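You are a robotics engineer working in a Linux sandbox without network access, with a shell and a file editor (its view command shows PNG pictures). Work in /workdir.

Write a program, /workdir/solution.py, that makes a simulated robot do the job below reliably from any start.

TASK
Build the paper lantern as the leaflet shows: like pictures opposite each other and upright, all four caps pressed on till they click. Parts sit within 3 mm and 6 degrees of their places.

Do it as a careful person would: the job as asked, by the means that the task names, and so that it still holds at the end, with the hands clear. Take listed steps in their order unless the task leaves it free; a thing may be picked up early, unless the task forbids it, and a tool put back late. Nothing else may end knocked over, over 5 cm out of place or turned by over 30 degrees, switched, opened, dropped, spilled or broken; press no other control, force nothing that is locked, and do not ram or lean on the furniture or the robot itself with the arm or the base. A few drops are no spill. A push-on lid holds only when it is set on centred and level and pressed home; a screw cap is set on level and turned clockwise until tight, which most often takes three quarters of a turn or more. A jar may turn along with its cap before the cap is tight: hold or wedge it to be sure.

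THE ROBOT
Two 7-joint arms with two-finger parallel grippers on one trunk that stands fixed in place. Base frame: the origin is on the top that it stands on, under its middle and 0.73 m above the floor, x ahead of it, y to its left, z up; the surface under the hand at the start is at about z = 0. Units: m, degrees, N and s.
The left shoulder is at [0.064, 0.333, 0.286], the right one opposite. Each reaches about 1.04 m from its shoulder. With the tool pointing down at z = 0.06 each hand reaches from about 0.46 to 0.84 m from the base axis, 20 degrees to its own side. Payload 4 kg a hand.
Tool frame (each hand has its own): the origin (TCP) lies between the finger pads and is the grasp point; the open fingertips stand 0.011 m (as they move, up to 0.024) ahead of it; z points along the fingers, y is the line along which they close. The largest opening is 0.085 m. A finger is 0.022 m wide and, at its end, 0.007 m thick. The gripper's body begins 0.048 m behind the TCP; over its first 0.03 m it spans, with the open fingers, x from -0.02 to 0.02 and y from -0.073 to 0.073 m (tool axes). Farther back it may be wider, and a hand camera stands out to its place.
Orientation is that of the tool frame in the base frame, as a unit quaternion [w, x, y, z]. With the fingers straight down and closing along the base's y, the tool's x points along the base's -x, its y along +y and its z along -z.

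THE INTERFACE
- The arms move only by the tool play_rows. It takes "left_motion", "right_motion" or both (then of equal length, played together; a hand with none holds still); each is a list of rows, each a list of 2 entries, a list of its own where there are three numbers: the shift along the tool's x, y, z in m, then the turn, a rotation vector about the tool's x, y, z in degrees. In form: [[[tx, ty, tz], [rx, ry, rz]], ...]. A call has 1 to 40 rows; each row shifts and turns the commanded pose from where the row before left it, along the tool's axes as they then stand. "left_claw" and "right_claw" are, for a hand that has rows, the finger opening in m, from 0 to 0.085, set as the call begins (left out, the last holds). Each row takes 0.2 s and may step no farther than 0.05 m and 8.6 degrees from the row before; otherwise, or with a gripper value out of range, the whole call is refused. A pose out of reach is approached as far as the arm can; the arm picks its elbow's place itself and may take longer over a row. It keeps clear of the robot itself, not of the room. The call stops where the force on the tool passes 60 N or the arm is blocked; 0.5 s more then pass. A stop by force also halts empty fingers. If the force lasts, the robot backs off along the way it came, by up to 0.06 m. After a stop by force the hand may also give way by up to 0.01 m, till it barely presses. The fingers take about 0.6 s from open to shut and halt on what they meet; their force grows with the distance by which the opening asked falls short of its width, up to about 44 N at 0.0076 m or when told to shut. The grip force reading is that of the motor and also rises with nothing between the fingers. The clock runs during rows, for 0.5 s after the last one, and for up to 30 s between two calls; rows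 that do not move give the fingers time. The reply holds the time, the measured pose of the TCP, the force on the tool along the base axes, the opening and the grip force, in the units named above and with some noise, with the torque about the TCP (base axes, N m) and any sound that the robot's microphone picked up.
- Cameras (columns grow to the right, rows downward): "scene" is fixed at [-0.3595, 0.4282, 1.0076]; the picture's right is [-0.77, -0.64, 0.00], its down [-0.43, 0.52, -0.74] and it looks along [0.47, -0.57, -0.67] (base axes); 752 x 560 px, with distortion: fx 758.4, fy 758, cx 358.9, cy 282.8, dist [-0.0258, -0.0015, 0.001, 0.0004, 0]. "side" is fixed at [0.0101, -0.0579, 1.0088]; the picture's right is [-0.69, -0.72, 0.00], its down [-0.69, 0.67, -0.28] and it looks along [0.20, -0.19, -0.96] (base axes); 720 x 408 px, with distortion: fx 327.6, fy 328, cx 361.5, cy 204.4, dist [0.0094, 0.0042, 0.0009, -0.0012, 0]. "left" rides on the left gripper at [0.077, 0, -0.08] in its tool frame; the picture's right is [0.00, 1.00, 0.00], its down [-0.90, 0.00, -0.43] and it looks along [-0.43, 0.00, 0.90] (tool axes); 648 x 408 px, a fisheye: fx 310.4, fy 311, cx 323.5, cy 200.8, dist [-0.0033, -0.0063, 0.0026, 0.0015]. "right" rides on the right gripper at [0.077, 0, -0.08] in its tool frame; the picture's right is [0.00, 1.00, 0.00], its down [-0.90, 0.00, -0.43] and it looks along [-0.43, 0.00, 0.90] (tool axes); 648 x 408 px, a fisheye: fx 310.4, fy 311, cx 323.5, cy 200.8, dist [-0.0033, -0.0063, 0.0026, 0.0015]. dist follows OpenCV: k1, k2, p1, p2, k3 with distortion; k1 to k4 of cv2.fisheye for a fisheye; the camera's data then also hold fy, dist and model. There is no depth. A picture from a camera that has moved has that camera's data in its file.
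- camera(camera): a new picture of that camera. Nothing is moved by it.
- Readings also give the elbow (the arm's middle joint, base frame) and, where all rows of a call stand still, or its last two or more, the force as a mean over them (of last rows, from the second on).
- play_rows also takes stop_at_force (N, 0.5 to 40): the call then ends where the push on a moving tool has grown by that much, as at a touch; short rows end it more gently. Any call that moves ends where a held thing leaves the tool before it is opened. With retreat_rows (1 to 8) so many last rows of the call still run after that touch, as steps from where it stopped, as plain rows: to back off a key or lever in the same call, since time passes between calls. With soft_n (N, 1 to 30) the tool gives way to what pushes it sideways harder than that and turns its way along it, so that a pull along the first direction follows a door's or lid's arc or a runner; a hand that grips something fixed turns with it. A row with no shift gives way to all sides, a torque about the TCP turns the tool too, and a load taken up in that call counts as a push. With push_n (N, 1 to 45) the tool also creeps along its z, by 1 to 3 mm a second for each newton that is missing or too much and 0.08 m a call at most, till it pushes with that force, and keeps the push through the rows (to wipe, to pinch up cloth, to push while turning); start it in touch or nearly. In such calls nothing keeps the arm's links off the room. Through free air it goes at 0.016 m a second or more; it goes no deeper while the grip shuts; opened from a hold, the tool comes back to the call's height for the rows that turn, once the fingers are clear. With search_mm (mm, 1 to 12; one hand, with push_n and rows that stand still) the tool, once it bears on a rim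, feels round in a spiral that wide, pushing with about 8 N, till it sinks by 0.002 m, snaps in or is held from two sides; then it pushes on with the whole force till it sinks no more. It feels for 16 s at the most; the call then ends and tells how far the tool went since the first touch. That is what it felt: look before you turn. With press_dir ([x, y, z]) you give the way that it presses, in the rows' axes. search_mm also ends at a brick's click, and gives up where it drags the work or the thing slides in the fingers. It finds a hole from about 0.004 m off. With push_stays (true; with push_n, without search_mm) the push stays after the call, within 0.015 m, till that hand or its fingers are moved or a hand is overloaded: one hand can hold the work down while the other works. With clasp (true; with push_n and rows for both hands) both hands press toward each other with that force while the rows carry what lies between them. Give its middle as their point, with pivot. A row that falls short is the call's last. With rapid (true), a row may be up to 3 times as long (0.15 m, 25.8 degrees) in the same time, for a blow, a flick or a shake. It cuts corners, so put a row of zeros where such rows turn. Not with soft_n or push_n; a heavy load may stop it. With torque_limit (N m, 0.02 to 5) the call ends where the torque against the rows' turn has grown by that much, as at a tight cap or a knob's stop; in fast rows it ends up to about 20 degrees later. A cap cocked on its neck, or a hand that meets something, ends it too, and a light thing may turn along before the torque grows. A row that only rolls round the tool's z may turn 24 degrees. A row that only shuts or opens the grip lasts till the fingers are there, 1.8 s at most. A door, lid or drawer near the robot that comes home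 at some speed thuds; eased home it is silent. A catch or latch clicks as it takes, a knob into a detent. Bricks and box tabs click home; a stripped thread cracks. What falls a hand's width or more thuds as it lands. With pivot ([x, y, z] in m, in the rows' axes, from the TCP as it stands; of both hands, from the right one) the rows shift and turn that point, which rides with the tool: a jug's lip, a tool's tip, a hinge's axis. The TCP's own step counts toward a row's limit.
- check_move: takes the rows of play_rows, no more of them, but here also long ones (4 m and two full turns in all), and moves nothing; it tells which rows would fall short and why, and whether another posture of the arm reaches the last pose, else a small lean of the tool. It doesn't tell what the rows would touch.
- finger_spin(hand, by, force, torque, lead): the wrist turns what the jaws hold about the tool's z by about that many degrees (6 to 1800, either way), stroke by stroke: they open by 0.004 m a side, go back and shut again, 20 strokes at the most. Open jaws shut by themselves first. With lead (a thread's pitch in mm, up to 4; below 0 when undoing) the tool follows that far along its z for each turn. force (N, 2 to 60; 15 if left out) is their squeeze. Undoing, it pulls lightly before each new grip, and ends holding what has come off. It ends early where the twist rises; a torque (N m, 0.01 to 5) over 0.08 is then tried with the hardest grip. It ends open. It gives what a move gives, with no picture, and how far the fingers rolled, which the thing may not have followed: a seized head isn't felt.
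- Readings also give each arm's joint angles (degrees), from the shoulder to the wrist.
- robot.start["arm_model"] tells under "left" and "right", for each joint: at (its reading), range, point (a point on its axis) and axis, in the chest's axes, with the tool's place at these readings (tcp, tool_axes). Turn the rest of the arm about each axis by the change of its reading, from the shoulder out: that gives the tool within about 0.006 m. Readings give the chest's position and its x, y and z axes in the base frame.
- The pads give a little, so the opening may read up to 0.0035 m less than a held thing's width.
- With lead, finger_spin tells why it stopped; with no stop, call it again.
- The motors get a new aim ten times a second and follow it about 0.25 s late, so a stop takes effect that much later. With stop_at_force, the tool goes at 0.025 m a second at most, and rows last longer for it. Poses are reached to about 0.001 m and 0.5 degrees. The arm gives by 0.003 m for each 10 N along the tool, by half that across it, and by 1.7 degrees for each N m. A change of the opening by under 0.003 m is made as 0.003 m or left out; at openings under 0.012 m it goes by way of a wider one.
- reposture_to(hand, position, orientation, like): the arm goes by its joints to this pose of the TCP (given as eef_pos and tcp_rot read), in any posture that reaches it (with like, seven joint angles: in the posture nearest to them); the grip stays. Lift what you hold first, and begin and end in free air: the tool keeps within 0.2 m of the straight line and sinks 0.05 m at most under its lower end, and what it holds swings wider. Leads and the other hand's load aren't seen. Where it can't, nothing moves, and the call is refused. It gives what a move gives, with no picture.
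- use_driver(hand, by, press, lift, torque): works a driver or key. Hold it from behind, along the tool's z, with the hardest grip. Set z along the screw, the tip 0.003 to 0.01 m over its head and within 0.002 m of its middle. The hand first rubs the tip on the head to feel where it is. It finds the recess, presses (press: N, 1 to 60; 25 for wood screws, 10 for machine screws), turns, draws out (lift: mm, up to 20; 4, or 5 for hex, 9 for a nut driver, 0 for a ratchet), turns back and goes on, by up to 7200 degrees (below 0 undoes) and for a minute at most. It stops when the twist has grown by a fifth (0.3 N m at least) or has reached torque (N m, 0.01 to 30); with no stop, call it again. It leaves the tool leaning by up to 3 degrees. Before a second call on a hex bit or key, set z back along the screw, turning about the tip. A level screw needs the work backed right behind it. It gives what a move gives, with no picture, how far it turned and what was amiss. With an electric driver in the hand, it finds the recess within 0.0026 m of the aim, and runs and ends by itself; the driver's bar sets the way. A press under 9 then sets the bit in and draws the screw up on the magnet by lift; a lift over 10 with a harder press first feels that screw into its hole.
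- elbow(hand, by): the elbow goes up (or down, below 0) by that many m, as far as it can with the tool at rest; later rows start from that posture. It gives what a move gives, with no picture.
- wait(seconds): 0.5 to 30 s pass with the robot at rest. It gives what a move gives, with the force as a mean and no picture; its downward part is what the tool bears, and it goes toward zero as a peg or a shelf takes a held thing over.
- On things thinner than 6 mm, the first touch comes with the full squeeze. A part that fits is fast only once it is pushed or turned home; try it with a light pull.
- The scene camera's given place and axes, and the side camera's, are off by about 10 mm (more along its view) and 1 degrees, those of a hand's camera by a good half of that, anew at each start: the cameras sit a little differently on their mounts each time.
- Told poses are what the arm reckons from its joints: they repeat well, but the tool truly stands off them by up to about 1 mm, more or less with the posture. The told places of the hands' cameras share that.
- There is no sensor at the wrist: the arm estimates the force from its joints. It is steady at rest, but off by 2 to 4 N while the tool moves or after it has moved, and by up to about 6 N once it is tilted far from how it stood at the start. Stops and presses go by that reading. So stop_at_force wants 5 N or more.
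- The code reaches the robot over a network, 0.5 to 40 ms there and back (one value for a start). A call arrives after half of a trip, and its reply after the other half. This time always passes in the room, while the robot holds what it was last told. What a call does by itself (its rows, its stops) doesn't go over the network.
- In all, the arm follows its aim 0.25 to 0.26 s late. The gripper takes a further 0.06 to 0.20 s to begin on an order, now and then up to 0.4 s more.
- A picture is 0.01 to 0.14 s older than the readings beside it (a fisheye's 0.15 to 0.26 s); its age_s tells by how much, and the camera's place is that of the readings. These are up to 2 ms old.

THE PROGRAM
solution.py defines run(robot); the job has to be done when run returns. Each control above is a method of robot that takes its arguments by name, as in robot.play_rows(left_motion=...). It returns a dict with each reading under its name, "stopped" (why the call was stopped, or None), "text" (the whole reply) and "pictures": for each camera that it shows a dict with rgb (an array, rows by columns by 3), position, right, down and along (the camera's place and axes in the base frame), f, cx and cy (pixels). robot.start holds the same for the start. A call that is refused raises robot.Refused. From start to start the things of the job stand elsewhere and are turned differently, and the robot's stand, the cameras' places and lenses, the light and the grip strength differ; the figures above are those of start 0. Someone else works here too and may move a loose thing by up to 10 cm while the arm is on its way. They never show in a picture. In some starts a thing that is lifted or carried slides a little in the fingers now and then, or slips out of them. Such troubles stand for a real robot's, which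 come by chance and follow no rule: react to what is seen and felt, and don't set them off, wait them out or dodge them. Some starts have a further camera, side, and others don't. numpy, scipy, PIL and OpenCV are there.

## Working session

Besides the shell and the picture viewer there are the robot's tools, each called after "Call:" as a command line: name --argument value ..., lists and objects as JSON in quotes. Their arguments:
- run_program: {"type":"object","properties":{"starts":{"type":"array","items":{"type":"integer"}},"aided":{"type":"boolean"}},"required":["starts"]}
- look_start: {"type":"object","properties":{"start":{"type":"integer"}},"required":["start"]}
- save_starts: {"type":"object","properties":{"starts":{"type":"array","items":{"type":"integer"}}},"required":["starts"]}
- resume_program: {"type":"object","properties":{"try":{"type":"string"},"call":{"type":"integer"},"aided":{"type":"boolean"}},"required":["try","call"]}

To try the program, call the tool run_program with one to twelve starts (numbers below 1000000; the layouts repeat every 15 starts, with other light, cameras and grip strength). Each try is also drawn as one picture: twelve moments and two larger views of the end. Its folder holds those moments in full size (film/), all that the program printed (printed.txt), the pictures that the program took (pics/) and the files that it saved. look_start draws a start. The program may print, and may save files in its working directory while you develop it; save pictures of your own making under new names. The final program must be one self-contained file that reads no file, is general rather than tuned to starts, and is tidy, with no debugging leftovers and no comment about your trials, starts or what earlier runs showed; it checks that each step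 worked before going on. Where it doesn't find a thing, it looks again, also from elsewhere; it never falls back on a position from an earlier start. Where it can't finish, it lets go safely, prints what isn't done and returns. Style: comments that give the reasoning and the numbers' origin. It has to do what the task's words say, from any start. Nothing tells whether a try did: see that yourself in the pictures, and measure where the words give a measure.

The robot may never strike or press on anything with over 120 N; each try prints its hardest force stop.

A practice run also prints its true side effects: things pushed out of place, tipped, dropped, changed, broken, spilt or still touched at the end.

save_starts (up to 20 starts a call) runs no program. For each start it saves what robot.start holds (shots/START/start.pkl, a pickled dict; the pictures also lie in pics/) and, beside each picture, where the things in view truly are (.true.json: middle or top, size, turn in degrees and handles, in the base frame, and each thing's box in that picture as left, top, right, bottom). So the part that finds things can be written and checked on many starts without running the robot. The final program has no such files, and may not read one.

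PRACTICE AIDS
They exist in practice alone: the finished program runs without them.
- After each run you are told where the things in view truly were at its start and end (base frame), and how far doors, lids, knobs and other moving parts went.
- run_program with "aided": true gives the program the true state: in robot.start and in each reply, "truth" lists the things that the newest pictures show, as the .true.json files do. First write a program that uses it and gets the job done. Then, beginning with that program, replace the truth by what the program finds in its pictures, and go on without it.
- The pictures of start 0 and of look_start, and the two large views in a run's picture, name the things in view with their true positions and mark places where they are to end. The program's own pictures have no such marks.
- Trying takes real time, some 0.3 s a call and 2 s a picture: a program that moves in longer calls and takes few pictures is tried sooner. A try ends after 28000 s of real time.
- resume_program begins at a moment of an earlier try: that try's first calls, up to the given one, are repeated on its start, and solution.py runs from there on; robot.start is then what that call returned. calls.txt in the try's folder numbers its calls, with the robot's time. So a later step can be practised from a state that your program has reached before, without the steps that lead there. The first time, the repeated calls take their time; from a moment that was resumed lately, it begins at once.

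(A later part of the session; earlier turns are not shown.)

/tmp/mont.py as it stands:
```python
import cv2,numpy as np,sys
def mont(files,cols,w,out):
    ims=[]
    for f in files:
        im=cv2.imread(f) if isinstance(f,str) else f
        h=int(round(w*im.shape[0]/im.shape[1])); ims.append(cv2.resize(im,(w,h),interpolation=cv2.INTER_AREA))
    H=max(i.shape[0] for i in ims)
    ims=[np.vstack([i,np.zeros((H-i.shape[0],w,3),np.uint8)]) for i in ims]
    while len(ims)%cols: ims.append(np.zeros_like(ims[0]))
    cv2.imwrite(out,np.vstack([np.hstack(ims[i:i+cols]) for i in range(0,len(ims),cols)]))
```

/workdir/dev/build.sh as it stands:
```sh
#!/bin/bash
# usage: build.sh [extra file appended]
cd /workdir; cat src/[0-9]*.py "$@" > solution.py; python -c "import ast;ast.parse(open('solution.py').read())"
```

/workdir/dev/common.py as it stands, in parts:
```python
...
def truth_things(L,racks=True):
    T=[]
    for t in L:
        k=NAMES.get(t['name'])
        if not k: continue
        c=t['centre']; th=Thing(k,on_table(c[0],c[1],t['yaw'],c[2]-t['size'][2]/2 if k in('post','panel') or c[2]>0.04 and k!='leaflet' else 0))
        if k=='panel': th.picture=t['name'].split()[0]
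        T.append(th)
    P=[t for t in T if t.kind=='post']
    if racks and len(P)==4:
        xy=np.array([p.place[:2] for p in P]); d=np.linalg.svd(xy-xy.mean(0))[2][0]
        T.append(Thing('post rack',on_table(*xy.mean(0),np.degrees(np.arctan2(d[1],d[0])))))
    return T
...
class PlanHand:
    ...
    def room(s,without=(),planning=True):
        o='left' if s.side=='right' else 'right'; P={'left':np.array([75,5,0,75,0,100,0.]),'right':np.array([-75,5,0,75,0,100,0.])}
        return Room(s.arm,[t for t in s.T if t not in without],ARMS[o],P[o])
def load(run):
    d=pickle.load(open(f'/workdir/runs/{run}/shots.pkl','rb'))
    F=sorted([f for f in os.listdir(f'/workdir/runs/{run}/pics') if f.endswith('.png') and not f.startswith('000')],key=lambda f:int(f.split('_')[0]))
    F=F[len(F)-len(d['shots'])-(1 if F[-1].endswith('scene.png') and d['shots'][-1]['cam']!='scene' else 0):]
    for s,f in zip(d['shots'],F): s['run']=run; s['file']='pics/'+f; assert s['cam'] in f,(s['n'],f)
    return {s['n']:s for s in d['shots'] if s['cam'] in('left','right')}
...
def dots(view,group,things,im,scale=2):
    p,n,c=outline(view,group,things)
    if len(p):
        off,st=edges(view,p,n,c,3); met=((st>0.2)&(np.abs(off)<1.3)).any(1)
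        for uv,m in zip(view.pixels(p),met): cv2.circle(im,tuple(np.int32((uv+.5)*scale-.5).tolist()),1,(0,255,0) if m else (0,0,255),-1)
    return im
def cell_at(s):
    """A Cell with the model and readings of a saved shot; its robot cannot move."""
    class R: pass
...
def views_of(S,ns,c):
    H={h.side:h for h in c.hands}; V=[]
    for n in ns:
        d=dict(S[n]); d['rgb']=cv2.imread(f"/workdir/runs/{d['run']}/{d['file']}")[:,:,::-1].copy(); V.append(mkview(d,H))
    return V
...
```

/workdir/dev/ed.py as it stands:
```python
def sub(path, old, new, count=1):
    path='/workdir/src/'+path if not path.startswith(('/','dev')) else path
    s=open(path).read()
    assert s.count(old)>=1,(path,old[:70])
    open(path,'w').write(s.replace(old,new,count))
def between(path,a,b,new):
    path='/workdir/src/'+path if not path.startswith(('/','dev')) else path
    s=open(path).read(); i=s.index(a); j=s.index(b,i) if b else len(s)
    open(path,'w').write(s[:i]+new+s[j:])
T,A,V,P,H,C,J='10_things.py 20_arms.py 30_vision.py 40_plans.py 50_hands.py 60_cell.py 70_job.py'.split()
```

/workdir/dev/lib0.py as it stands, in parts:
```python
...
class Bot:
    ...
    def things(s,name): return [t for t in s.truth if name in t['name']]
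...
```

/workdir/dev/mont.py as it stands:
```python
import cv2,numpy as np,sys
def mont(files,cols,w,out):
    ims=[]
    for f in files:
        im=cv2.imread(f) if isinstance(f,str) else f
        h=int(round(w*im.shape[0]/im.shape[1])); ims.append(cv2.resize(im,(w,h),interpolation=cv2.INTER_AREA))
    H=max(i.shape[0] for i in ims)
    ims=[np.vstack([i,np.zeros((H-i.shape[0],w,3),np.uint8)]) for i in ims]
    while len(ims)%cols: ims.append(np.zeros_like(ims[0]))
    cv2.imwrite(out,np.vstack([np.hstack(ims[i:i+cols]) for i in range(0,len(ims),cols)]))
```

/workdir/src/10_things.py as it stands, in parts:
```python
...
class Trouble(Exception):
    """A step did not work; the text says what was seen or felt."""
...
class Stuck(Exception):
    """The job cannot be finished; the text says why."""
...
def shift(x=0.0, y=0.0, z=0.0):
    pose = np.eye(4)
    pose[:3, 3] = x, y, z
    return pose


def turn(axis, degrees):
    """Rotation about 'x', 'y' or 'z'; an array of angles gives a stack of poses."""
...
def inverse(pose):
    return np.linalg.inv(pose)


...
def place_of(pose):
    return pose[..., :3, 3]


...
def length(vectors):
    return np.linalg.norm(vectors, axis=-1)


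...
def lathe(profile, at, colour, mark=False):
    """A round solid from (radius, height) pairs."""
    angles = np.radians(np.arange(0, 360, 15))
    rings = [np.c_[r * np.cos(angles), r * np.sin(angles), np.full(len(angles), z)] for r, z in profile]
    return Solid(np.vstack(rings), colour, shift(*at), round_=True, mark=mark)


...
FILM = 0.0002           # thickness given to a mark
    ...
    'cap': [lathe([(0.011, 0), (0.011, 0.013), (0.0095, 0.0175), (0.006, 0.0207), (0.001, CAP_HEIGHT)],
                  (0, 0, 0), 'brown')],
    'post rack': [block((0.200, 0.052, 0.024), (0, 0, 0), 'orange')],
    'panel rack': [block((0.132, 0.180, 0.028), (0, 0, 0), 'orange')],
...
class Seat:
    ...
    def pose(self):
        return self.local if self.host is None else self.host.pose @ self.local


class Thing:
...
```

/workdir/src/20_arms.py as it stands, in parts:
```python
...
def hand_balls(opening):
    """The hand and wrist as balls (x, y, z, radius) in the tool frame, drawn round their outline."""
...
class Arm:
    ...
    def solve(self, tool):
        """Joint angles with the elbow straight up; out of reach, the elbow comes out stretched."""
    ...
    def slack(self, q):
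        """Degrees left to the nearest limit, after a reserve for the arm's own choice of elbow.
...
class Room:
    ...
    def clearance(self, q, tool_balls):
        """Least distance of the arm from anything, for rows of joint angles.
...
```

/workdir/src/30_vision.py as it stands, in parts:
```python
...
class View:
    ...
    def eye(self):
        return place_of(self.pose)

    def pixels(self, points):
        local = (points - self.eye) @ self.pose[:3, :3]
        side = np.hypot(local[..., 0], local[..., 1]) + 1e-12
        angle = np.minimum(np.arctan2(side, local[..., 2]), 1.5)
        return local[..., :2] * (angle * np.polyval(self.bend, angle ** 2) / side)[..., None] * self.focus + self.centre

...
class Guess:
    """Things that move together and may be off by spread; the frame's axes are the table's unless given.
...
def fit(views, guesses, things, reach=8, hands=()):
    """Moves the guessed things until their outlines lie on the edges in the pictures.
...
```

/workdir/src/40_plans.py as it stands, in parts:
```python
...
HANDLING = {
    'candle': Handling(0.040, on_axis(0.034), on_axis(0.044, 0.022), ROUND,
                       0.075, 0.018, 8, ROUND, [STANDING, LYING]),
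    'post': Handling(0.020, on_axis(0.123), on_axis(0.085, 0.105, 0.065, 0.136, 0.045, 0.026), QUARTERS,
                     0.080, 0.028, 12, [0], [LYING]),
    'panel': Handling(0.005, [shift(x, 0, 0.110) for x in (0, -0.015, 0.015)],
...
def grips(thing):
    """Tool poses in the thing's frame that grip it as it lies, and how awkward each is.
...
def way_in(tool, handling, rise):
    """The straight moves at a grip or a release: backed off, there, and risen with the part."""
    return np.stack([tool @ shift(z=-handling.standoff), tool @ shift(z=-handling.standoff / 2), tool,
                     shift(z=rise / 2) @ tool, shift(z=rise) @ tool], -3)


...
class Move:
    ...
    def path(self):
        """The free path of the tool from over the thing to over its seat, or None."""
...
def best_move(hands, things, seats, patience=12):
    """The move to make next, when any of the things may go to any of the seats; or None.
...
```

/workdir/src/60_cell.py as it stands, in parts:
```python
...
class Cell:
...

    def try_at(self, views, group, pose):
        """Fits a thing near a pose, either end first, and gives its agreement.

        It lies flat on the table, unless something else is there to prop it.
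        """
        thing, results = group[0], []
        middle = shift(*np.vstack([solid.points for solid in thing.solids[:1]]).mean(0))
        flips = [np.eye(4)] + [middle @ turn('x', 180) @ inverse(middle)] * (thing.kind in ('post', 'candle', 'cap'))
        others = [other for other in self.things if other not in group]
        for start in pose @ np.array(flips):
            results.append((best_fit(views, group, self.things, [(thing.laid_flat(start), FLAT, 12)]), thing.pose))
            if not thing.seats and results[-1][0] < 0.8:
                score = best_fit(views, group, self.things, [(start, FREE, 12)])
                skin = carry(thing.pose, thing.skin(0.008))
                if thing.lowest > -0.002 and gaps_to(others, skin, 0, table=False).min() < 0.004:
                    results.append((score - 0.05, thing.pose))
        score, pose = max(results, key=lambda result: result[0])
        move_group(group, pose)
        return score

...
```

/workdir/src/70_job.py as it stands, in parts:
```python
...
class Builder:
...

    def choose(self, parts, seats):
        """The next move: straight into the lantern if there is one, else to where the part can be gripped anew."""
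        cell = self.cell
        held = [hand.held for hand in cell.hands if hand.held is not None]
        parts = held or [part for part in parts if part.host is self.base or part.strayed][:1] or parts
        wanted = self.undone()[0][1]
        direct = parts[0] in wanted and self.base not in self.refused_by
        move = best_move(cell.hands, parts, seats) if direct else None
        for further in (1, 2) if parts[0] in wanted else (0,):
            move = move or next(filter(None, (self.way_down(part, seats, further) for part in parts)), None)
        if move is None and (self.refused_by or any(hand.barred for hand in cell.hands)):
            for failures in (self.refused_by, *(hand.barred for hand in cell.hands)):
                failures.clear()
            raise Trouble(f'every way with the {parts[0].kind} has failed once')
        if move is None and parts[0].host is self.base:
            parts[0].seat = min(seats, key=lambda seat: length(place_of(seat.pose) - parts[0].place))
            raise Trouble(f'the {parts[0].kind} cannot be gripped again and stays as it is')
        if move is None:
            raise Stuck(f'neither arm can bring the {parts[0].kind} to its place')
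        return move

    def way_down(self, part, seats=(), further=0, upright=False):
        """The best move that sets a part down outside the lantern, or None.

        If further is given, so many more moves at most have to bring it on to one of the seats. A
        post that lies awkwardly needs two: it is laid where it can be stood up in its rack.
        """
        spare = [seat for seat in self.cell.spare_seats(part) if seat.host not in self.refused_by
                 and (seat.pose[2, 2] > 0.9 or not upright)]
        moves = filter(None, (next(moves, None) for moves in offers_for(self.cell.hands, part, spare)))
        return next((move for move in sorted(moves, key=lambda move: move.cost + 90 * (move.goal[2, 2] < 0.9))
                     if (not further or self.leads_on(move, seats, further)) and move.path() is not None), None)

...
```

```bash
cd /workdir; export OPENBLAS_NUM_THREADS=1; python - <<'EOF'
import sys; sys.path.insert(0,'/workdir/dev')
from common import *
S=load('022_start49'); c=cell_at(S[370]); th=[t for t in c.things if t.strayed][0]
G,cost=grips(th); h=c.hands[1]; B=hand_balls(0.029); r=h.room([th],planning=True)
P=th.pose@G; q=h.arm.solve(P); good=(h.arm.slack(q)>0)&(r.clearance(q,B)>0)
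for rise in (0.02,0.048):
  for p in P[good]:
    q=h.arm.solve(way_in(p,HANDLING['post'],rise)); print(rise,h.arm.slack(q).round(),r.clearance(q,B))
EOF
```

```text
0.02 [16. 11.  6.  6.  6.] [-0.014  0.001  0.001  0.001  0.002]
0.02 [19. 14.  9.  9.  9.] [-0.015 -0.006  0.001  0.001  0.001]
0.02 [23. 18. 13. 13. 13.] [-0.008 -0.019  0.002  0.002  0.002]
0.02 [10.  5.  1.  1.  1.] [-0.01   0.001  0.003  0.003  0.004]
0.048 [16. 11.  6.  6.  5.] [-0.014  0.001  0.001  0.003  0.007]
0.048 [19. 14.  9.  9.  9.] [-0.015 -0.006  0.001  0.001  0.003]
0.048 [23. 18. 13. 13. 12.] [-0.008 -0.019  0.002  0.002  0.002]
0.048 [10.  5.  1.  1.  2.] [-0.01   0.001  0.003  0.004  0.013]
```

```bash
cd /workdir; cat > /tmp/e.py <<'EOF'
import sys; sys.path.insert(0,'dev')
from ed import *
between(J,"    def choose(self","    def way_down(",'''    def choose(self, parts, seats):
        """The next move. A part that has strayed or sits askew comes first, as it may be in the way of the rest."""
        cell = self.cell
        held = [[hand.held] for hand in cell.hands if hand.held is not None]
        first = [part for part in parts if part.host is self.base or part.strayed]
        for some in held or [[part] for part in first] + [[part for part in parts if part not in first]]:
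            if some and (move := self.plan(some, seats, some[0] in parts)):
                return move
        part = (held or [first or parts])[0][0]
        if self.refused_by or any(hand.barred for hand in cell.hands):
            for failures in (self.refused_by, *(hand.barred for hand in cell.hands)):
                failures.clear()
            raise Trouble(f'every way with the {part.kind} has failed once')
        if part.host is self.base:
            part.seat = min(seats, key=lambda seat: length(place_of(seat.pose) - part.place))
            raise Trouble(f'the {part.kind} cannot be gripped again and stays as it is')
        raise Stuck(f'neither arm can bring the {part.kind} to its place')

    def plan(self, parts, seats, wanted):
        """A move straight into the lantern if there is one, else to where the part can be gripped anew."""
        move = best_move(self.cell.hands, parts, seats) if wanted and self.base not in self.refused_by else None
        for further in (1, 2) if wanted else (0,):
            move = move or next(filter(None, (self.way_down(part, seats, further) for part in parts)), None)
        return move

''')
sub(T,'''                  (0, 0, 0), 'brown')],
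    'post rack\'''','''                  (0, 0, 0), 'brown'),
            lathe([(0.004, 0), (0.004, FILM)], (0, 0, -FILM / 4), 'hole', mark=True)],
    'post rack\'''')
between(C,"        flips = [np.eye(4)]","        others = [other for other in self.things if other not in group]\n        for start",'''        flips = [middle @ flip @ inverse(middle) for flip in flips or FLIPS.get(thing.kind, [np.eye(4)])]
''')
sub(C,"def try_at(self, views, group, pose):","def try_at(self, views, group, pose, flips=()):")
sub(C,"KIT = {",'''END_FOR_END = [np.eye(4), turn('x', 180)]
FLIPS = {'post': END_FOR_END, 'candle': END_FOR_END, 'cap': END_FOR_END}
KIT = {''')
EOF
python /tmp/e.py; dev/build.sh; cat > /tmp/a1.py <<'EOF'
import sys; sys.path.insert(0,'/workdir/dev')
from common import *
run=sys.argv[1]; S=load(run); ns=list(map(int,sys.argv[2:])); c=cell_at(S[ns[-1]]); views=views_of(S,ns,c)
x=[x for x in S[ns[-1]]['truth'] if x['name']=='post cap' and x['tilt']>5][0]; print(x['centre'],x['yaw'],x['tilt'])
c.things=[t for t in c.things if not(t.kind=='cap' and length(t.middle-x['centre'])<0.03)]
th=Thing('cap',np.eye(4)); c.things.append(th); R=[]
for tilt,az in [(0,0),(180,0)]+[(t,a) for t in (90,) for a in range(0,360,45)]+[(140,a) for a in range(0,360,90)]:
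    p=shift(*x['centre'])@shift(0.001,-0.001,0)@turn('z',az)@turn('y',tilt)@shift(z=-0.011)
    s=c.try_at(views,[th],p,[np.eye(4)]); g=fit(views,[Guess([th],(0,)*6)],c.things,3); R.append((round(s,2),tilt,az,g.points,round(g.share,2),th.pose[:3,2].copy(),(th.middle-x['centre'])*1e3,th.pose))
R.sort(key=lambda r:-r[0])
for r in R[:7]: print(*r[:7])
th.pose=R[0][7]; ims=[]
for v in views:
    uv=v.pixels(np.array(x['centre'])); im=dots(v,[th],c.things,cv2.resize(np.uint8(255*(v.rgb[:,:,::-1]/255)**0.6),None,fx=5,fy=5,interpolation=cv2.INTER_CUBIC),5); im=np.pad(im,((150,150),(150,150),(0,0))); u,w=np.int32(uv*5); ims.append(im[w:w+300,u:u+300])
cv2.imwrite('/tmp/a_%s.png'%run[-2:],np.hstack(ims))
EOF
export OPENBLAS_NUM_THREADS=1; python /tmp/a1.py 022_start50 774 778 782;  python /tmp/a1.py 022_start46 827 831 835; python -c "
import cv2,numpy as np
cv2.imwrite('/tmp/v.png',np.vstack([cv2.imread('/tmp/a_%d.png'%k) for k in (50,46)]))"
```

```text
[0.549, 0.207, 0.011] 166.0 88
0.77 90 90 76 0.82 [0.052 0.999 0.   ] [-0.389  0.014  0.   ]
0.6 90 270 71 0.65 [-0.013 -1.     0.   ] [-0.822 -4.643  0.   ]
0.51 90 225 75 0.56 [-0.709 -0.705  0.   ] [ 0.107 -1.775  0.   ]
0.49 90 45 70 0.6 [0.707 0.707 0.   ] [-2.085 -1.572 -0.   ]
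0.48 0 0 66 0.58 [-0.  0.  1.] [0.408 0.495 0.025]
0.45 90 135 78 0.53 [-0.704  0.71   0.   ] [ 2.856 -1.58   0.   ]
0.43 90 315 67 0.51 [ 0.706 -0.708  0.   ] [-0.838 -1.219  0.   ]
[0.204, 0.167, 0.039] 114.0 153
0.68 140 270 96 0.84 [-0.019 -0.544 -0.839] [-0.216  1.951  1.625]
0.61 0 0 77 0.71 [-0.012  0.021  1.   ] [0.338 2.683 3.184]
0.54 180 0 100 0.66 [ 0.022 -0.044 -0.999] [ 0.097  2.765 -3.468]
0.54 90 45 81 0.59 [ 0.715  0.698 -0.023] [-0.194  1.629  0.52 ]
0.53 90 0 84 0.65 [1.    0.022 0.004] [2.897 2.503 0.798]
0.49 90 225 81 0.58 [-0.724 -0.69   0.009] [ 1.407  2.757 -0.385]
0.47 90 270 81 0.54 [-0.008 -1.     0.018] [ 0.599  0.356 -2.274]
```

```bash
cd /workdir && wc -l src/* && cat dev/build.sh && cat src/10_things.py
```

```text
   287 src/10_things.py
   216 src/20_arms.py
   445 src/30_vision.py
   193 src/40_plans.py
   264 src/50_hands.py
   390 src/60_cell.py
   349 src/70_job.py
  2144 total
#!/bin/bash
# usage: build.sh [extra file appended]
cd /workdir; cat src/[0-9]*.py "$@" > solution.py; python -c "import ast;ast.parse(open('solution.py').read())"
"""Builds the paper lantern: candle, four posts, toadstool panels, fir panels, crown, four caps.

The program keeps a model of the table: every thing is a few convex solids with a colour and a
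pose. The hand cameras fill that model in, and correct it just before each grip and each fit.
Grips and paths are chosen by trying candidates against the model, every fit is made with a
guarded move, and every part is looked at again before the next one is fetched.

Units are m, degrees and N. A pose is a 4 x 4 matrix in the robot's base frame.
"""
import heapq
import itertools

import cv2
import numpy as np
from scipy.optimize import linear_sum_assignment
from scipy.spatial import ConvexHull
from scipy.spatial.transform import Rotation


class Trouble(Exception):
    """A step did not work; the text says what was seen or felt."""


class OutOfReach(Trouble):
    """A move was not begun, as no path was found or the arm could not follow it."""


class Stuck(Exception):
    """The job cannot be finished; the text says why."""


# ------------------------------------------------------------------------------------------ poses

def shift(x=0.0, y=0.0, z=0.0):
    pose = np.eye(4)
    pose[:3, 3] = x, y, z
    return pose


def turn(axis, degrees):
    """Rotation about 'x', 'y' or 'z'; an array of angles gives a stack of poses."""
    angle = np.radians(degrees)
    pose = np.tile(np.eye(4), np.shape(angle) + (1, 1))
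    i, j = {'x': (1, 2), 'y': (2, 0), 'z': (0, 1)}[axis]
    pose[..., i, i] = pose[..., j, j] = np.cos(angle)
    pose[..., j, i] = np.sin(angle)
    pose[..., i, j] = -np.sin(angle)
    return pose


def nudge(step):
    """Pose from a shift and a rotation vector in radians."""
    pose = shift(*step[:3])
    pose[:3, :3] = Rotation.from_rotvec(step[3:6]).as_matrix()
    return pose


def step_between(start, end):
    """Shift and rotation vector (radians), in the axes of start, that lead to end."""
    pose = inverse(start) @ end
    return np.r_[pose[:3, 3], Rotation.from_matrix(pose[:3, :3]).as_rotvec()]


def on_table(x, y, yaw=0.0, z=0.0):
    return shift(x, y, z) @ turn('z', yaw)


def inverse(pose):
    return np.linalg.inv(pose)


def carry(pose, points):
    """Points of a frame, expressed in that frame's parent."""
    return np.asarray(points) @ np.swapaxes(pose[..., :3, :3], -1, -2) + pose[..., None, :3, 3]


def place_of(pose):
    return pose[..., :3, 3]


def yaw_of(pose):
    return np.degrees(np.arctan2(pose[..., 1, 0], pose[..., 0, 0]))


def lean_of(tool):
    """Degrees between the fingers and straight down."""
    return np.degrees(np.arccos(np.clip(-tool[..., 2, 2], -1, 1)))


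def apart(first, second):
    """Distance and angle between two poses."""
    step = step_between(first, second)
    return length(step[:3]), np.degrees(length(step[3:]))


def near(first, second, distance, angle):
    return np.less(apart(first, second), (distance, angle)).all()


def wrap(degrees, period=360.0):
    return (degrees + period / 2) % period - period / 2


def length(vectors):
    return np.linalg.norm(vectors, axis=-1)


def unit(vectors):
    return vectors / (length(vectors)[..., None] + 1e-12)


def flattened(turned):
    """A rotation matrix, turned the least so that one of its axes stands upright."""
    axis = turned[:, np.abs(turned[2]).argmax()]
    axis = axis * np.sign(axis[2])
    return Rotation.from_rotvec(unit(np.cross(axis, (0, 0, 1))) * np.arccos(min(1, axis[2]))).as_matrix() @ turned


DOWN = np.diag([-1.0, 1.0, -1.0, 1.0])      # fingers down, closing along y
QUARTERS = (0, 90, 180, 270)


# ----------------------------------------------------------------------------------------- things

class Solid:
    """A convex piece of a thing: corners and faces for the cameras, a bounding box for paths."""

    def __init__(self, points, colour, frame=np.eye(4), round_=False, mark=False):
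        low, high = points.min(0), points.max(0)
        self.frame, self.half = frame @ shift(*(low + high) / 2), (high - low) / 2
        self.points = carry(frame, points)
        self.faces = np.unique(ConvexHull(self.points).equations.round(7), axis=0)
        self.colour, self.round = colour, round_
        self.mark = mark        # a mark is the mouth of a hole: seen, but in nobody's way

    def holds(self, points):
        return (points @ self.faces[:, :3].T + self.faces[:, 3] < 0).all(-1)


def block(size, at, colour, frame=np.eye(4), mark=False):
    """A box that stands on the point at."""
    corners = np.array(list(itertools.product((-0.5, 0.5), (-0.5, 0.5), (0, 1)))) * size
    return Solid(corners, colour, frame @ shift(*at), mark=mark)


def lathe(profile, at, colour, mark=False):
    """A round solid from (radius, height) pairs."""
    angles = np.radians(np.arange(0, 360, 15))
    rings = [np.c_[r * np.cos(angles), r * np.sin(angles), np.full(len(angles), z)] for r, z in profile]
    return Solid(np.vstack(rings), colour, shift(*at), round_=True, mark=mark)


# The kit's sizes were measured in close pictures and by touch. A thing's origin is the middle of
# its foot, z is up as it stands in the lantern.
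CORNER = 0.058          # sockets, posts, panels and crown holes lie this far from the middle
BASE_TOP = 0.026
TENON = 0.014           # a post's square foot, which sinks into the socket
SHOULDER = 0.145        # of a post, over its foot; the pin stands on it
PIN = 0.024
PANEL_HEIGHT = 0.130
CROWN_THICK = 0.012
CAP_HEIGHT = 0.022
RECESS = 0.010          # the candle sinks this far into the base
CROWN_SEAT = BASE_TOP - TENON + SHOULDER
CORNERS = [(x * CORNER, y * CORNER) for x, y in ((-1, -1), (1, -1), (1, 1), (-1, 1))]
FILM = 0.0002           # thickness given to a mark

SHAPES = {
    'base': [block((0.156, 0.156, BASE_TOP), (0, 0, 0), 'brown')]
    + [block((0.0124, 0.0124, FILM), (x, y, BASE_TOP), 'hole', mark=True) for x, y in CORNERS],
    'candle': [lathe([(0.020, 0), (0.020, 0.050)], (0, 0, 0), 'white'),
               lathe([(0.003, 0), (0.005, 0.008), (0.001, 0.022)], (0, 0, 0.050), 'flame')],
    'post': [block((0.020, 0.020, SHOULDER - TENON), (0, 0, TENON), 'wood'),
             block((0.012, 0.012, TENON), (0, 0, 0), 'wood'),
             lathe([(0.004, 0), (0.004, 0.019), (0.002, PIN)], (0, 0, SHOULDER), 'wood')],
    'panel': [block((0.104, 0.0054, PANEL_HEIGHT), (0, 0, 0), 'wood')],
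    'crown': [block((0.152, 0.030, CROWN_THICK), (0, 0.061, 0), 'brown', turn('z', a)) for a in QUARTERS]
    + [lathe([(0.00475, 0), (0.00475, FILM)], (x, y, CROWN_THICK), 'hole', mark=True) for x, y in CORNERS],
    'cap': [lathe([(0.011, 0), (0.011, 0.013), (0.0095, 0.0175), (0.006, 0.0207), (0.001, CAP_HEIGHT)],
                  (0, 0, 0), 'brown'),
            lathe([(0.004, 0), (0.004, FILM)], (0, 0, -FILM / 4), 'hole', mark=True)],
    'post rack': [block((0.200, 0.052, 0.024), (0, 0, 0), 'orange')],
    'panel rack': [block((0.132, 0.180, 0.028), (0, 0, 0), 'orange')],
    'paper box': [block((0.215, 0.155, 0.025), (0, 0, 0), 'white')],
    'leaflet': [block((0.420, 0.004, 0.300), (0, 0, 0), 'white', shift(0, -0.0945, 0.004) @ turn('x', -30)),
                block((0.420, 0.193, 0.004), (0, 0, 0), 'white')]
    + [block((0.004, 0.100, 0.170), (x, 0.040, 0), 'white') for x in (-0.13, 0.13)],
}

# For each host and kind of part: where the parts stand in it, and how far they slide down into it.
# A post's grooves face its own +x and +y, and so its two neighbours in the lantern.
SEATS = {
    'post rack': {'post': ([shift(x, 0, 0.010) for x in (-0.075, -0.025, 0.025, 0.075)], TENON)},
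    'panel rack': {'panel': ([shift(0, y, 0.006) for y in (-0.0675, -0.0225, 0.0225, 0.0675)], 0.022)},
    'base': {
        'candle': ([shift(z=BASE_TOP - RECESS)], RECESS),
        'post': ([turn('z', a) @ shift(-CORNER, -CORNER, BASE_TOP - TENON) for a in QUARTERS], TENON),
        'panel': ([turn('z', a) @ shift(0, -CORNER, BASE_TOP) for a in QUARTERS], CROWN_SEAT - BASE_TOP),
        'crown': ([shift(z=CROWN_SEAT)], PIN),
        'cap': ([shift(x, y, CROWN_SEAT + CROWN_THICK) for x, y in CORNERS], PIN - CROWN_THICK),
    },
}
PERIODS = {'leaflet': 360, 'panel rack': 180, 'post rack': 180, 'base': 90, 'crown': 90, 'paper box': 180}


class Seat:
    """A place for a part: in the lantern, in a rack or, with no host, on the table."""

    def __init__(self, host, local, entry):
        self.host, self.local = host, local
        self.entry = entry      # how far the part slides down into it

    @property
    def pose(self):
        return self.local if self.host is None else self.host.pose @ self.local


class Thing:
    def __init__(self, kind, pose, seat=None, solids=None):
        self.kind, self.pose, self.seat, self.solids = kind, pose, seat, solids or SHAPES[kind]
        self.radius = max(length(solid.points).max() for solid in self.solids)
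        self.picture = None     # of a panel: 'toadstool' or 'fir'
        self.built_in = False   # seen to sit right in the lantern
        self.strayed = False    # has fallen or been moved, and may lie anyhow
        self.seats = {part: [Seat(self, place, entry) for place in places]
                      for part, (places, entry) in SEATS.get(kind, {}).items()}

    @property
    def host(self):
        return self.seat and self.seat.host

    @property
    def place(self):
        return place_of(self.pose)

    @property
    def middle(self):
        points = carry(self.pose, np.vstack([solid.points for solid in self.solids]))
        return (points.min(0) + points.max(0)) / 2

    @property
    def lowest(self):
        return min(carry(self.pose, solid.points)[:, 2].min() for solid in self.solids)

    def laid_flat(self, pose):
        """The pose nearest to this one in which it rests on the table."""
        corners = np.vstack([solid.points for solid in self.solids])
        middle, flat = (corners.min(0) + corners.max(0)) / 2, np.eye(4)
        flat[:3, :3] = flattened(pose[:3, :3])
        flat = shift(*carry(pose, [middle])[0]) @ flat @ shift(*-middle)
        return shift(z=-carry(flat, corners)[:, 2].min()) @ flat

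    @property
    def tone(self):
        """Things of one tone cannot be told from each other by colour."""
        return 'pale' if self.solids[0].colour in ('wood', 'white') else self.solids[0].colour

    @property
    def shades(self):
        """The colours that its pixels may have."""
        own = {solid.colour for solid in self.solids} | {'hole'}
        return tuple(sorted(own | {'white', 'toadstool', 'fir'} if self.kind == 'panel' else own))

    def core(self, count=80):
        """Points spread through its body, in its own frame."""
        corners = np.vstack([solid.points for solid in self.solids])
        points = np.random.default_rng(0).uniform(corners.min(0), corners.max(0), (4 * count, 3))
        return points[np.any([solid.holds(points) for solid in self.solids], 0)][:count]

    def skin(self, spacing=0.016):
        """Points on the edges of its solids' boxes, in its own frame, to test a path with."""
        points = []
        for solid in self.solids:
            if not solid.mark:
                axes = [np.linspace(-h, h, int(np.ceil(2 * h / spacing)) + 1) for h in solid.half]
                grid = np.array(list(itertools.product(*axes)))
                points.append(carry(solid.frame, grid[np.isclose(np.abs(grid), solid.half).sum(1) >= 2]))
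        return np.vstack(points)


def move_group(group, pose):
    """Moves things together, so that the first comes to a pose."""
    move = pose @ inverse(group[0].pose)
    for thing in group:
        thing.pose = move @ thing.pose
```

```bash
cd /workdir && cat src/60_cell.py
```

```text
# ------------------------------------------------------------------------------- knowing the table

def modelled(kind, pose=np.eye(4)):
    """A thing at a pose; a rack comes with its four parts."""
    thing = Thing(kind, pose)
    return [thing] + [Thing(part, seat.pose, seat) for part, seats in thing.seats.items() for seat in seats
                      if kind != 'base']


def stands_in(part, seat):
    """Whether a part sits right in a seat. A cap stands up to 3 mm proud until it is pressed."""
    proud = shift(z=np.clip(part.place[2] - seat.pose[2, 3], 0, 0.003) * (part.kind == 'cap'))
    return any(near(proud @ seat.pose @ twin, part.pose, 0.003, 5) for twin in twins_of(part))


def groove_signs(views, post, things):
    """For the post's faces toward +x, +y, -x and -y: how much darker the middle is, and how well seen."""
    sums, weights = np.zeros(4), np.zeros(4)
    heights = np.linspace(0.06, SHOULDER - 0.006, 14)
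    for view, (number, yaw) in itertools.product(views, enumerate(QUARTERS)):
        face = post.pose @ turn('z', yaw)
        toward = carry(inverse(face), [view.eye])[0]
        facing = toward[0] / np.hypot(*toward[:2])
        points = carry(face, [(0.01, y, z) for z in heights for y in (-0.0066, 0, 0.0066)])
        seen = view.sees(points, things).reshape(-1, 3).all(1)
        if facing > 0.4 and toward[0] > 0.035 and seen.sum() > 2:
            light = np.log(sample(view.image, view.pixels(points).reshape(-1, 3, 2)).mean(-1)[seen])
            weight = facing ** 2 * seen.sum() * toward[0] / length(toward - (0, 0, 0.1)) ** 2
            sums[number] += weight * np.median(light[:, ::2].min(1) - light[:, 1])
            weights[number] += weight
    return sums / np.maximum(weights, 1e-9), weights


def picture_on(views, panel, things):
    """Which picture a panel shows, or None if too little of it is in sight."""
    paper = np.array([(x, 0, z) for x in np.linspace(-0.036, 0.036, 13) for z in np.linspace(0.03, 0.115, 15)])
    counts = {'toadstool': 0.0, 'fir': 0.0}
    for view in views:
        toward = unit(carry(inverse(panel.pose), [view.eye])[0] - (0, 0, 0.07))
        points = carry(panel.pose, paper + (0, 0.0025 * np.sign(toward[1]), 0))
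        pixels = view.pixels(points[view.sees(points, things)])[None]
        if abs(toward[1]) > 0.15 and pixels.size:
            for name in counts:
                counts[name] += sample(view.colour(name), pixels).sum()
    best = max(counts, key=counts.get)
    return best if counts[best] > 6 and counts[best] > 0.8 * sum(counts.values()) else None


class Cell:
    """The robot and what it knows of the table."""

    def __init__(self, robot):
        self.robot, self.readings = robot, robot.start
        self.hands = [Hand(self, side) for side in ('left', 'right')]
        self.things = []
        self.lost = []          # groups of things that are not where they were
        self.fences = []        # round lost hosts, which are in the way still
        self.doubted = None     # a place that has to be looked at before going on
        self.table = None
        self.spots = []         # places of the table that were seen bare
        self.clicks = 0         # how many have been heard

    def call(self, control, **arguments):
        try:
            self.readings = getattr(self.robot, control)(**arguments)
        except self.robot.Refused as refusal:
            raise OutOfReach(f'{control} was refused: {refusal}') from None
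        self.clicks += any(line.startswith('heard') and ('snap' in line or 'click' in line)
                           for line in self.readings['text'].splitlines())
        return self.readings

    def all(self, kind):
        return [thing for thing in self.things if thing.kind == kind]

    @property
    def base(self):
        return self.all('base')[0]

    def family(self, host):
        """A thing and the parts that stand in it."""
        return [host] + [thing for thing in self.things if thing.host is host]

    def lose(self, thing):
        """Takes a thing, with what stands in it, out of the model until it is found again."""
        group, thing.seat, thing.strayed = self.family(thing), None, True
        self.things = [other for other in self.things if other not in group]
        self.lost.append(group)
        if thing.seats:         # it may have been moved by 0.1 m
            top = max(carry(member.pose, member.skin())[:, 2].max() for member in group)
            drum = lathe([(thing.radius + 0.1, 0), (thing.radius + 0.1, top)], (0, 0, 0), 'table')
            self.fences.append(Thing('fence', thing.pose, solids=[drum]))

    def seat_of(self, part):
        """The seat that a part stands in; where it stands askew, one that only tells how far to lift it."""
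        for seat in (seat for host in self.things for seat in host.seats.get(part.kind, ())):
            x, y, z = part.place - place_of(seat.pose)
            if np.hypot(x, y) < 0.008 and -0.005 < z < seat.entry and part.pose[2, 2] > 0.9:
                if stands_in(part, seat):
                    return seat
                return Seat(seat.host, inverse(seat.host.pose) @ part.pose, seat.entry)
        return None

    def has_room(self, thing):
        """Whether a thing can be where it is thought to be: in a seat, or for the most part outside of all others."""
        inside = [solid.holds(carry(inverse(other.pose) @ thing.pose, thing.core()))
                  for other, solid in pieces_of(self.things) if other is not thing]
        return not inside or np.any(inside, 0).mean() < 0.2 or self.seat_of(thing) is not None

    def stands_out(self, views, group):
        """Whether a find has room and an outline of its own; else it may be a piece of something of its colour."""
        things = [thing for thing in self.things if thing not in group] + group
        return self.has_room(group[0]) and sum(len(outline(view, group, things)[0]) for view in views) > 4 * FEW

    def spare_seats(self, part):
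        """Where a part can be set down outside the lantern: in its rack, or on the table."""
        others, handling = [thing for thing in self.things if thing is not part], HANDLING[part.kind]
        for rack in self.all(part.kind + ' rack'):
            for seat in rack.seats[part.kind]:
                if all(length(thing.place - place_of(seat.pose)) > 0.01 for thing in self.things):
                    yield from (Seat(rack, seat.local @ turn('z', yaw), seat.entry)
                                for yaw in (QUARTERS if part.kind == 'post' else [0]))
        for rest in handling.rests:
            rest = max(rest @ turn('z', QUARTERS), key=lambda pose: pose[2, :3] @ part.pose[2, :3])
            rest = shift(z=rest[2, 3]) @ part.laid_flat(rest)
            rest[:2, 3] -= carry(rest, part.core()).mean(0)[:2]
            skin, taken = carry(rest, part.skin(0.03)), []
            for spot in self.spots:
                if len(taken) < 8 and all(length(spot - other) > 0.1 for other in taken):
                    poses = [on_table(*spot, yaw) for yaw in (range(0, 360, 45) if rest[2, 2] < 0.5 else [0])]
                    poses = [pose for pose in poses if gaps_to(others, carry(pose, skin), 0, table=False).min() > 0.03]
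                    taken += [spot] * bool(poses)
                    yield from (Seat(None, pose @ rest, 0.004) for pose in poses)

    def look_round(self, place, distance, bearings, slant=40):
        """Pictures of a place from several sides, by the free hand that has it best within reach."""
        hands = sorted(self.hands, key=lambda hand: abs(length((place - hand.arm.foot)[:2]) - 0.42)
                       + (hand.held is not None))
        views = (next(filter(None, (hand.view_of(place, distance, slant, bearing) for hand in hands)), None)
                 for bearing in bearings)
        return list(filter(None, views))

    # ------------------------------------------------------------------------------ first look

    def sweep(self, radius, swings):
        """Overhead pictures round the foot of each arm; the long side of a picture lies outward."""
        views = []
        for hand in self.hands:
            for swing in swings:
                try:
                    hand.go(shift(*hand.arm.foot) @ turn('z', swing * hand.outward) @ shift(radius, 0, 0.43)
                            @ turn('z', 90) @ DOWN @ turn('y', 20), FULLY_OPEN if hand.held is None else None)
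                except OutOfReach:
                    continue
                views.append(hand.steady_look())
        return [view for view in views if view.useful]

    def search(self, kind, count, views, rough=False):
        """Adds up to count things of a kind to the model: the likeliest whose outlines are there.

        In a rough search the cameras are too far off for outlines, so colour alone counts.
        """
        found, cell = [], 0.012 if kind == 'leaflet' or rough else 0.006 if kind in PERIODS else 0.004
        for pose, score in Map(views, self.things, (0.3, 0), 0.9, cell).candidates(modelled(kind), 2 * count + 1):
            group = modelled(kind, pose)
            if rough:
                found.append((score * filling(views, group, self.things + group)[0], group))
            elif score > 0.5:
                agrees = best_fit(views, group, self.things + group, [(pose, FLAT, 10)])
                if agrees > (0.25 if kind == 'leaflet' else 0.4) and self.stands_out(views, group):
                    found.append((score ** 2 * agrees, group))
        for _, group in sorted(found, key=lambda entry: -entry[0]):
            if count and all(length(group[0].place - thing.place) > 0.018 for thing in self.all(kind)):
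                self.things += group
                count -= 1

    def large_things(self):
        return [Guess(self.family(thing)) for thing in self.things if thing.kind in PERIODS]

    def level_cameras(self, views):
        """A first calibration: the pictures of the large things have to agree with each other."""
        for kind in PERIODS:
            self.search(kind, 1, views, rough=True)
        for reach in (24, 12):
            fit(views, self.large_things(), self.things, reach, self.hands)
        self.things = []

    def survey(self):
        """Finds everything. Large things come first: they calibrate the cameras for the small ones."""
        for hand in self.hands:
            hand.rise()
        for hand in sorted(self.hands, key=lambda hand: -hand.tool[1, 3] * hand.outward):
            hand.park()
        views = []
        for sweep in SWEEPS:
            views += self.sweep(*sweep)
            if self.hands[0].doubt > 0.005:
                self.things = []
                self.level_cameras(views)
            for kind in PERIODS:
                if not self.all(kind):
                    self.search(kind, 1, views)
            if self.all('base'):
                if self.hands[0].doubt > 0.005:
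                    self.calibrate(views)
                for kind in KIT:
                    if len(self.all(kind)) < KIT[kind]:
                        self.search(kind, KIT[kind] - len(self.all(kind)), views)
            missing = [kind for kind, count in KIT.items() if len(self.all(kind)) < count]
            if not missing:
                self.table = Map(views, self.things, (0.3, 0), 1.1, 0.01).table()
                self.spots = Map(views, [], (0.4, 0), 0.6, 0.02).bare_spots()
                return
        raise Stuck('not found: ' + ', '.join(missing))

    def calibrate(self, overview):
        """Finds how the cameras really sit on the hands.

        Rolling the wrist swings a mount's error round while the things stay put, which tells the
        two apart; two distances tell a shift of the camera from a tilt.
        """
        fit(overview, self.large_things(), self.things, 10, self.hands)
        flat = [Guess([thing]) for thing in self.all('base') + self.all('crown')]
        for hand in self.hands[::-1]:
            target = self.base.place + (0, 0, BASE_TOP)
            views = [hand.view_of(target, distance, roll=roll) for distance, roll in
                     ((0.27, 130), (0.13, 135), (0.13, 45), (0.13, -45), (0.13, -135), (0.27, -50))]
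            overview += filter(None, views)
            for reach in (12, 5):
                fit([view for view in overview if view.hand is hand], flat, self.things, reach, [hand])
            hand.doubt = 0.003
        fit(overview, self.large_things(), self.things, 8)

    def inspect(self, kind):
        """Looks at a rack from its sides until all of its parts are known."""
        rack, views = self.all(kind + ' rack')[0], []
        for side in (45, 225, 135, 315, 0, 180) if kind == 'post' else (90, 270, 60, 240, 120, 300):
            views += self.look_round(rack.place + (0, 0, 0.11), 0.14, [yaw_of(rack.pose) + side], 45)
            if not self.verify(views, rack):
                self.review(rack.place)
                views = []
            if len(views) > 1:
                fit(views, [Guess([rack])] + [Guess([part], PLAY[kind], part.pose) for part in self.all(kind)],
                    self.things)
                unread = [part for part in self.all(kind) if not self.read(views, part)]
                pictures = [part.picture for part in self.all(kind) if part not in unread]
                if kind == 'panel' and len(unread) == 1 and len(set(pictures)) == 2:
                    unread.pop().picture = min(pictures, key=pictures.count)        # there are two of each
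                if not unread:
                    return
        raise Stuck(f'could not tell the {kind}s apart')

    def read(self, views, part):
        """Reads which way round a post stands, or what a panel shows. Tells whether that is certain."""
        if part.kind == 'post':
            signs, weights = groove_signs(views, part, self.things)
            votes = np.clip(signs / GROOVE_DARK - 1, -1, 1) * weights / (weights + 5)
            scores = votes + np.roll(votes, -1)
            certain = np.diff(np.sort(scores))[-1] > 0.5
            part.pose = part.pose @ turn('z', 90 * scores.argmax() * certain)
            return certain
        if part.kind == 'panel':
            picture = picture_on(views, part, self.things)
            part.picture = picture or part.picture
            return picture is not None
        return True

    # ----------------------------------------------------------------------------- second looks

    def verify(self, views, thing):
        """Corrects a thing by pictures, and tells whether it is still there; if not, it is lost.

        What the pictures show too little of is left as it is. A dark part on the dark crown or base
        has little outline to agree with.
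        """
        group, before = self.family(thing), thing.pose
        if filling(views, group, self.things)[1] < SPECK:
            return True
        if thing.host is None:
            there = best_fit(views, group, self.things, [(before, STEADY, 5), (before, FLAT, 12)]) > 0.4
        else:
            ways = [(before, SNUG if thing.host.kind == 'base' else PLAY[thing.kind], 4), (before, ASKEW, 10)]
            there = best_fit(views, group, self.things, ways, before, bonus=0.2) > (0.5 if thing.tone == 'pale' else 0.3)
            if thing.kind == 'post' and not thing.built_in:
                self.read(views, thing)
            thing.seat = self.seat_of(thing)
            if thing.seat in self.base.seats[thing.kind]:
                thing.pose = min(thing.seat.pose @ twins_of(thing), key=lambda pose: apart(pose, thing.pose)[1])
        if not there:
            self.lose(thing)
        return there

    def review(self, place):
        """Looks again at the loose things round a place, and finds those that are lost.

        What is built in counts as loose until panels hold the posts and hide the candle.
        """
        views = self.look_round(place * (1, 1, 0) + (0, 0, 0.05), 0.22, (180, 60, 300))
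        walled = any(panel.built_in for panel in self.all('panel'))
        loose = [thing for thing in self.things if (thing.kind in HANDLING or thing.seats)
                 and not (thing.built_in and walled) and all(thing is not hand.held for hand in self.hands)
                 and length((thing.place - place)[:2]) < 0.25]
        for thing in sorted(loose, key=lambda thing: thing.host is not None):
            if thing in self.things:
                self.verify(views, thing)
        for group in sorted(self.lost, key=lambda group: -group[0].radius):
            if not self.find(group, views):
                raise Stuck(f'a {group[0].kind} is nowhere to be seen')
            self.lost.remove(group)
        self.fences = []

    def find(self, group, views):
        """Looks for a lost thing, round its last place first and then all over; tells whether it was found.

        Only when a clear find cannot be had will a poorer one do.
        """
        thing, last = group[0], group[0].pose
        for sweep, least in zip((None, *SWEEPS), (0.6, 0.6, 0.52, 0.45)):
            views = views + self.sweep(*sweep) if sweep else views
            masked = [other for other in self.things
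                      if other.tone == thing.tone or other.kind == 'leaflet' or thing.seats]
            area = Map(views, masked, *(((0.3, 0), 0.9, 0.006) if sweep else (place_of(last), 0.3, 0.004)), self.table)
            if thing.seats:
                move_group(group, on_table(0, 0, yaw_of(last) - PERIODS[thing.kind] / 2))
                poses = [pose @ thing.pose for pose, _ in area.candidates(group, 3)]
            else:
                poses = self.seats_under(thing, last) + area.landings(thing, self.things, 0.06 if sweep else 0.22)
            self.things += group
            found = False
            try:
                tried = [(self.try_at(views, group, pose), thing.pose) for pose in poses]
                for score, pose in sorted(tried, key=lambda pair: -pair[0]):
                    move_group(group, pose)
                    if found := score > 0.25 and self.has_room(thing) and self.confirm(group, least):
                        return True
            finally:
                if not found:
                    self.things = [other for other in self.things if other not in group]
                    move_group(group, last)
        return False

    def seats_under(self, part, last):
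        """The poses in which a part would stand had it dropped straight into a seat."""
        return [min((seat.pose @ turn('z', yaw) for yaw in QUARTERS), key=lambda pose: apart(pose, last)[1])
                for host in self.things for seat in host.seats.get(part.kind, ())
                if length((seat.pose - last)[:2, 3]) < 0.015 and all(other.seat is not seat for other in self.things)]

    def try_at(self, views, group, pose, flips=()):
        """Fits a thing near a pose, either end first, and gives its agreement.

        It lies flat on the table, unless something else is there to prop it.
        """
        thing, results = group[0], []
        middle = shift(*np.vstack([solid.points for solid in thing.solids[:1]]).mean(0))
        flips = [middle @ flip @ inverse(middle) for flip in flips or FLIPS.get(thing.kind, [np.eye(4)])]
        others = [other for other in self.things if other not in group]
        for start in pose @ np.array(flips):
            results.append((best_fit(views, group, self.things, [(thing.laid_flat(start), FLAT, 12)]), thing.pose))
            if not thing.seats and results[-1][0] < 0.8:
                score = best_fit(views, group, self.things, [(start, FREE, 12)])
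                skin = carry(thing.pose, thing.skin(0.008))
                if thing.lowest > -0.002 and gaps_to(others, skin, 0, table=False).min() < 0.004:
                    results.append((score - 0.05, thing.pose))
        score, pose = max(results, key=lambda result: result[0])
        move_group(group, pose)
        return score

    def confirm(self, group, least):
        """Takes close pictures of a thing that seems to be found, and tells whether it is that thing."""
        thing = group[0]
        across = np.degrees(np.arctan2(thing.pose[1, 2], thing.pose[0, 2])) + 90
        views = self.look_round(thing.middle, 0.28 if thing.seats else 0.15, across + np.array([0, 180, 90]))
        if self.try_at(views, group, thing.pose) < least or not self.stands_out(views, group):
            return False
        for bearing in (45, 225, 135, 315):
            if not self.read(views, thing):
                views += self.look_round(thing.middle, 0.12, [across + bearing], 55)
        thing.seat = self.seat_of(thing)
        return True


END_FOR_END = [np.eye(4), turn('x', 180)]
FLIPS = {'post': END_FOR_END, 'candle': END_FOR_END, 'cap': END_FOR_END}
KIT = {'leaflet': 1, 'panel rack': 1, 'post rack': 1, 'base': 1, 'crown': 1, 'candle': 1, 'cap': 4}
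SWEEPS = [(0.36, (-62, -20, 25, 70)), (0.5, (-40, 0, 45, 90)), (0.27, (-70, -35, 5, 50, 110))]     # radius, swings
SNUG = (0.0007, 0.0007, 0.0003, 0.5, 0.5, 0.7)      # the play of a part in the lantern
ASKEW = (0.002, 0.002, 0.006, 3, 3, 3)      # a part that did not go home
GROOVE_DARK = 0.4       # about half of what a groove is darker than the wood beside it, as a logarithm
PLAY = {'post': (0.001, 0.001, 0, 0.7, 0.7, 2), 'panel': (0.002, 0.001, 0, 2, 0, 0.7)}      # in their racks
```

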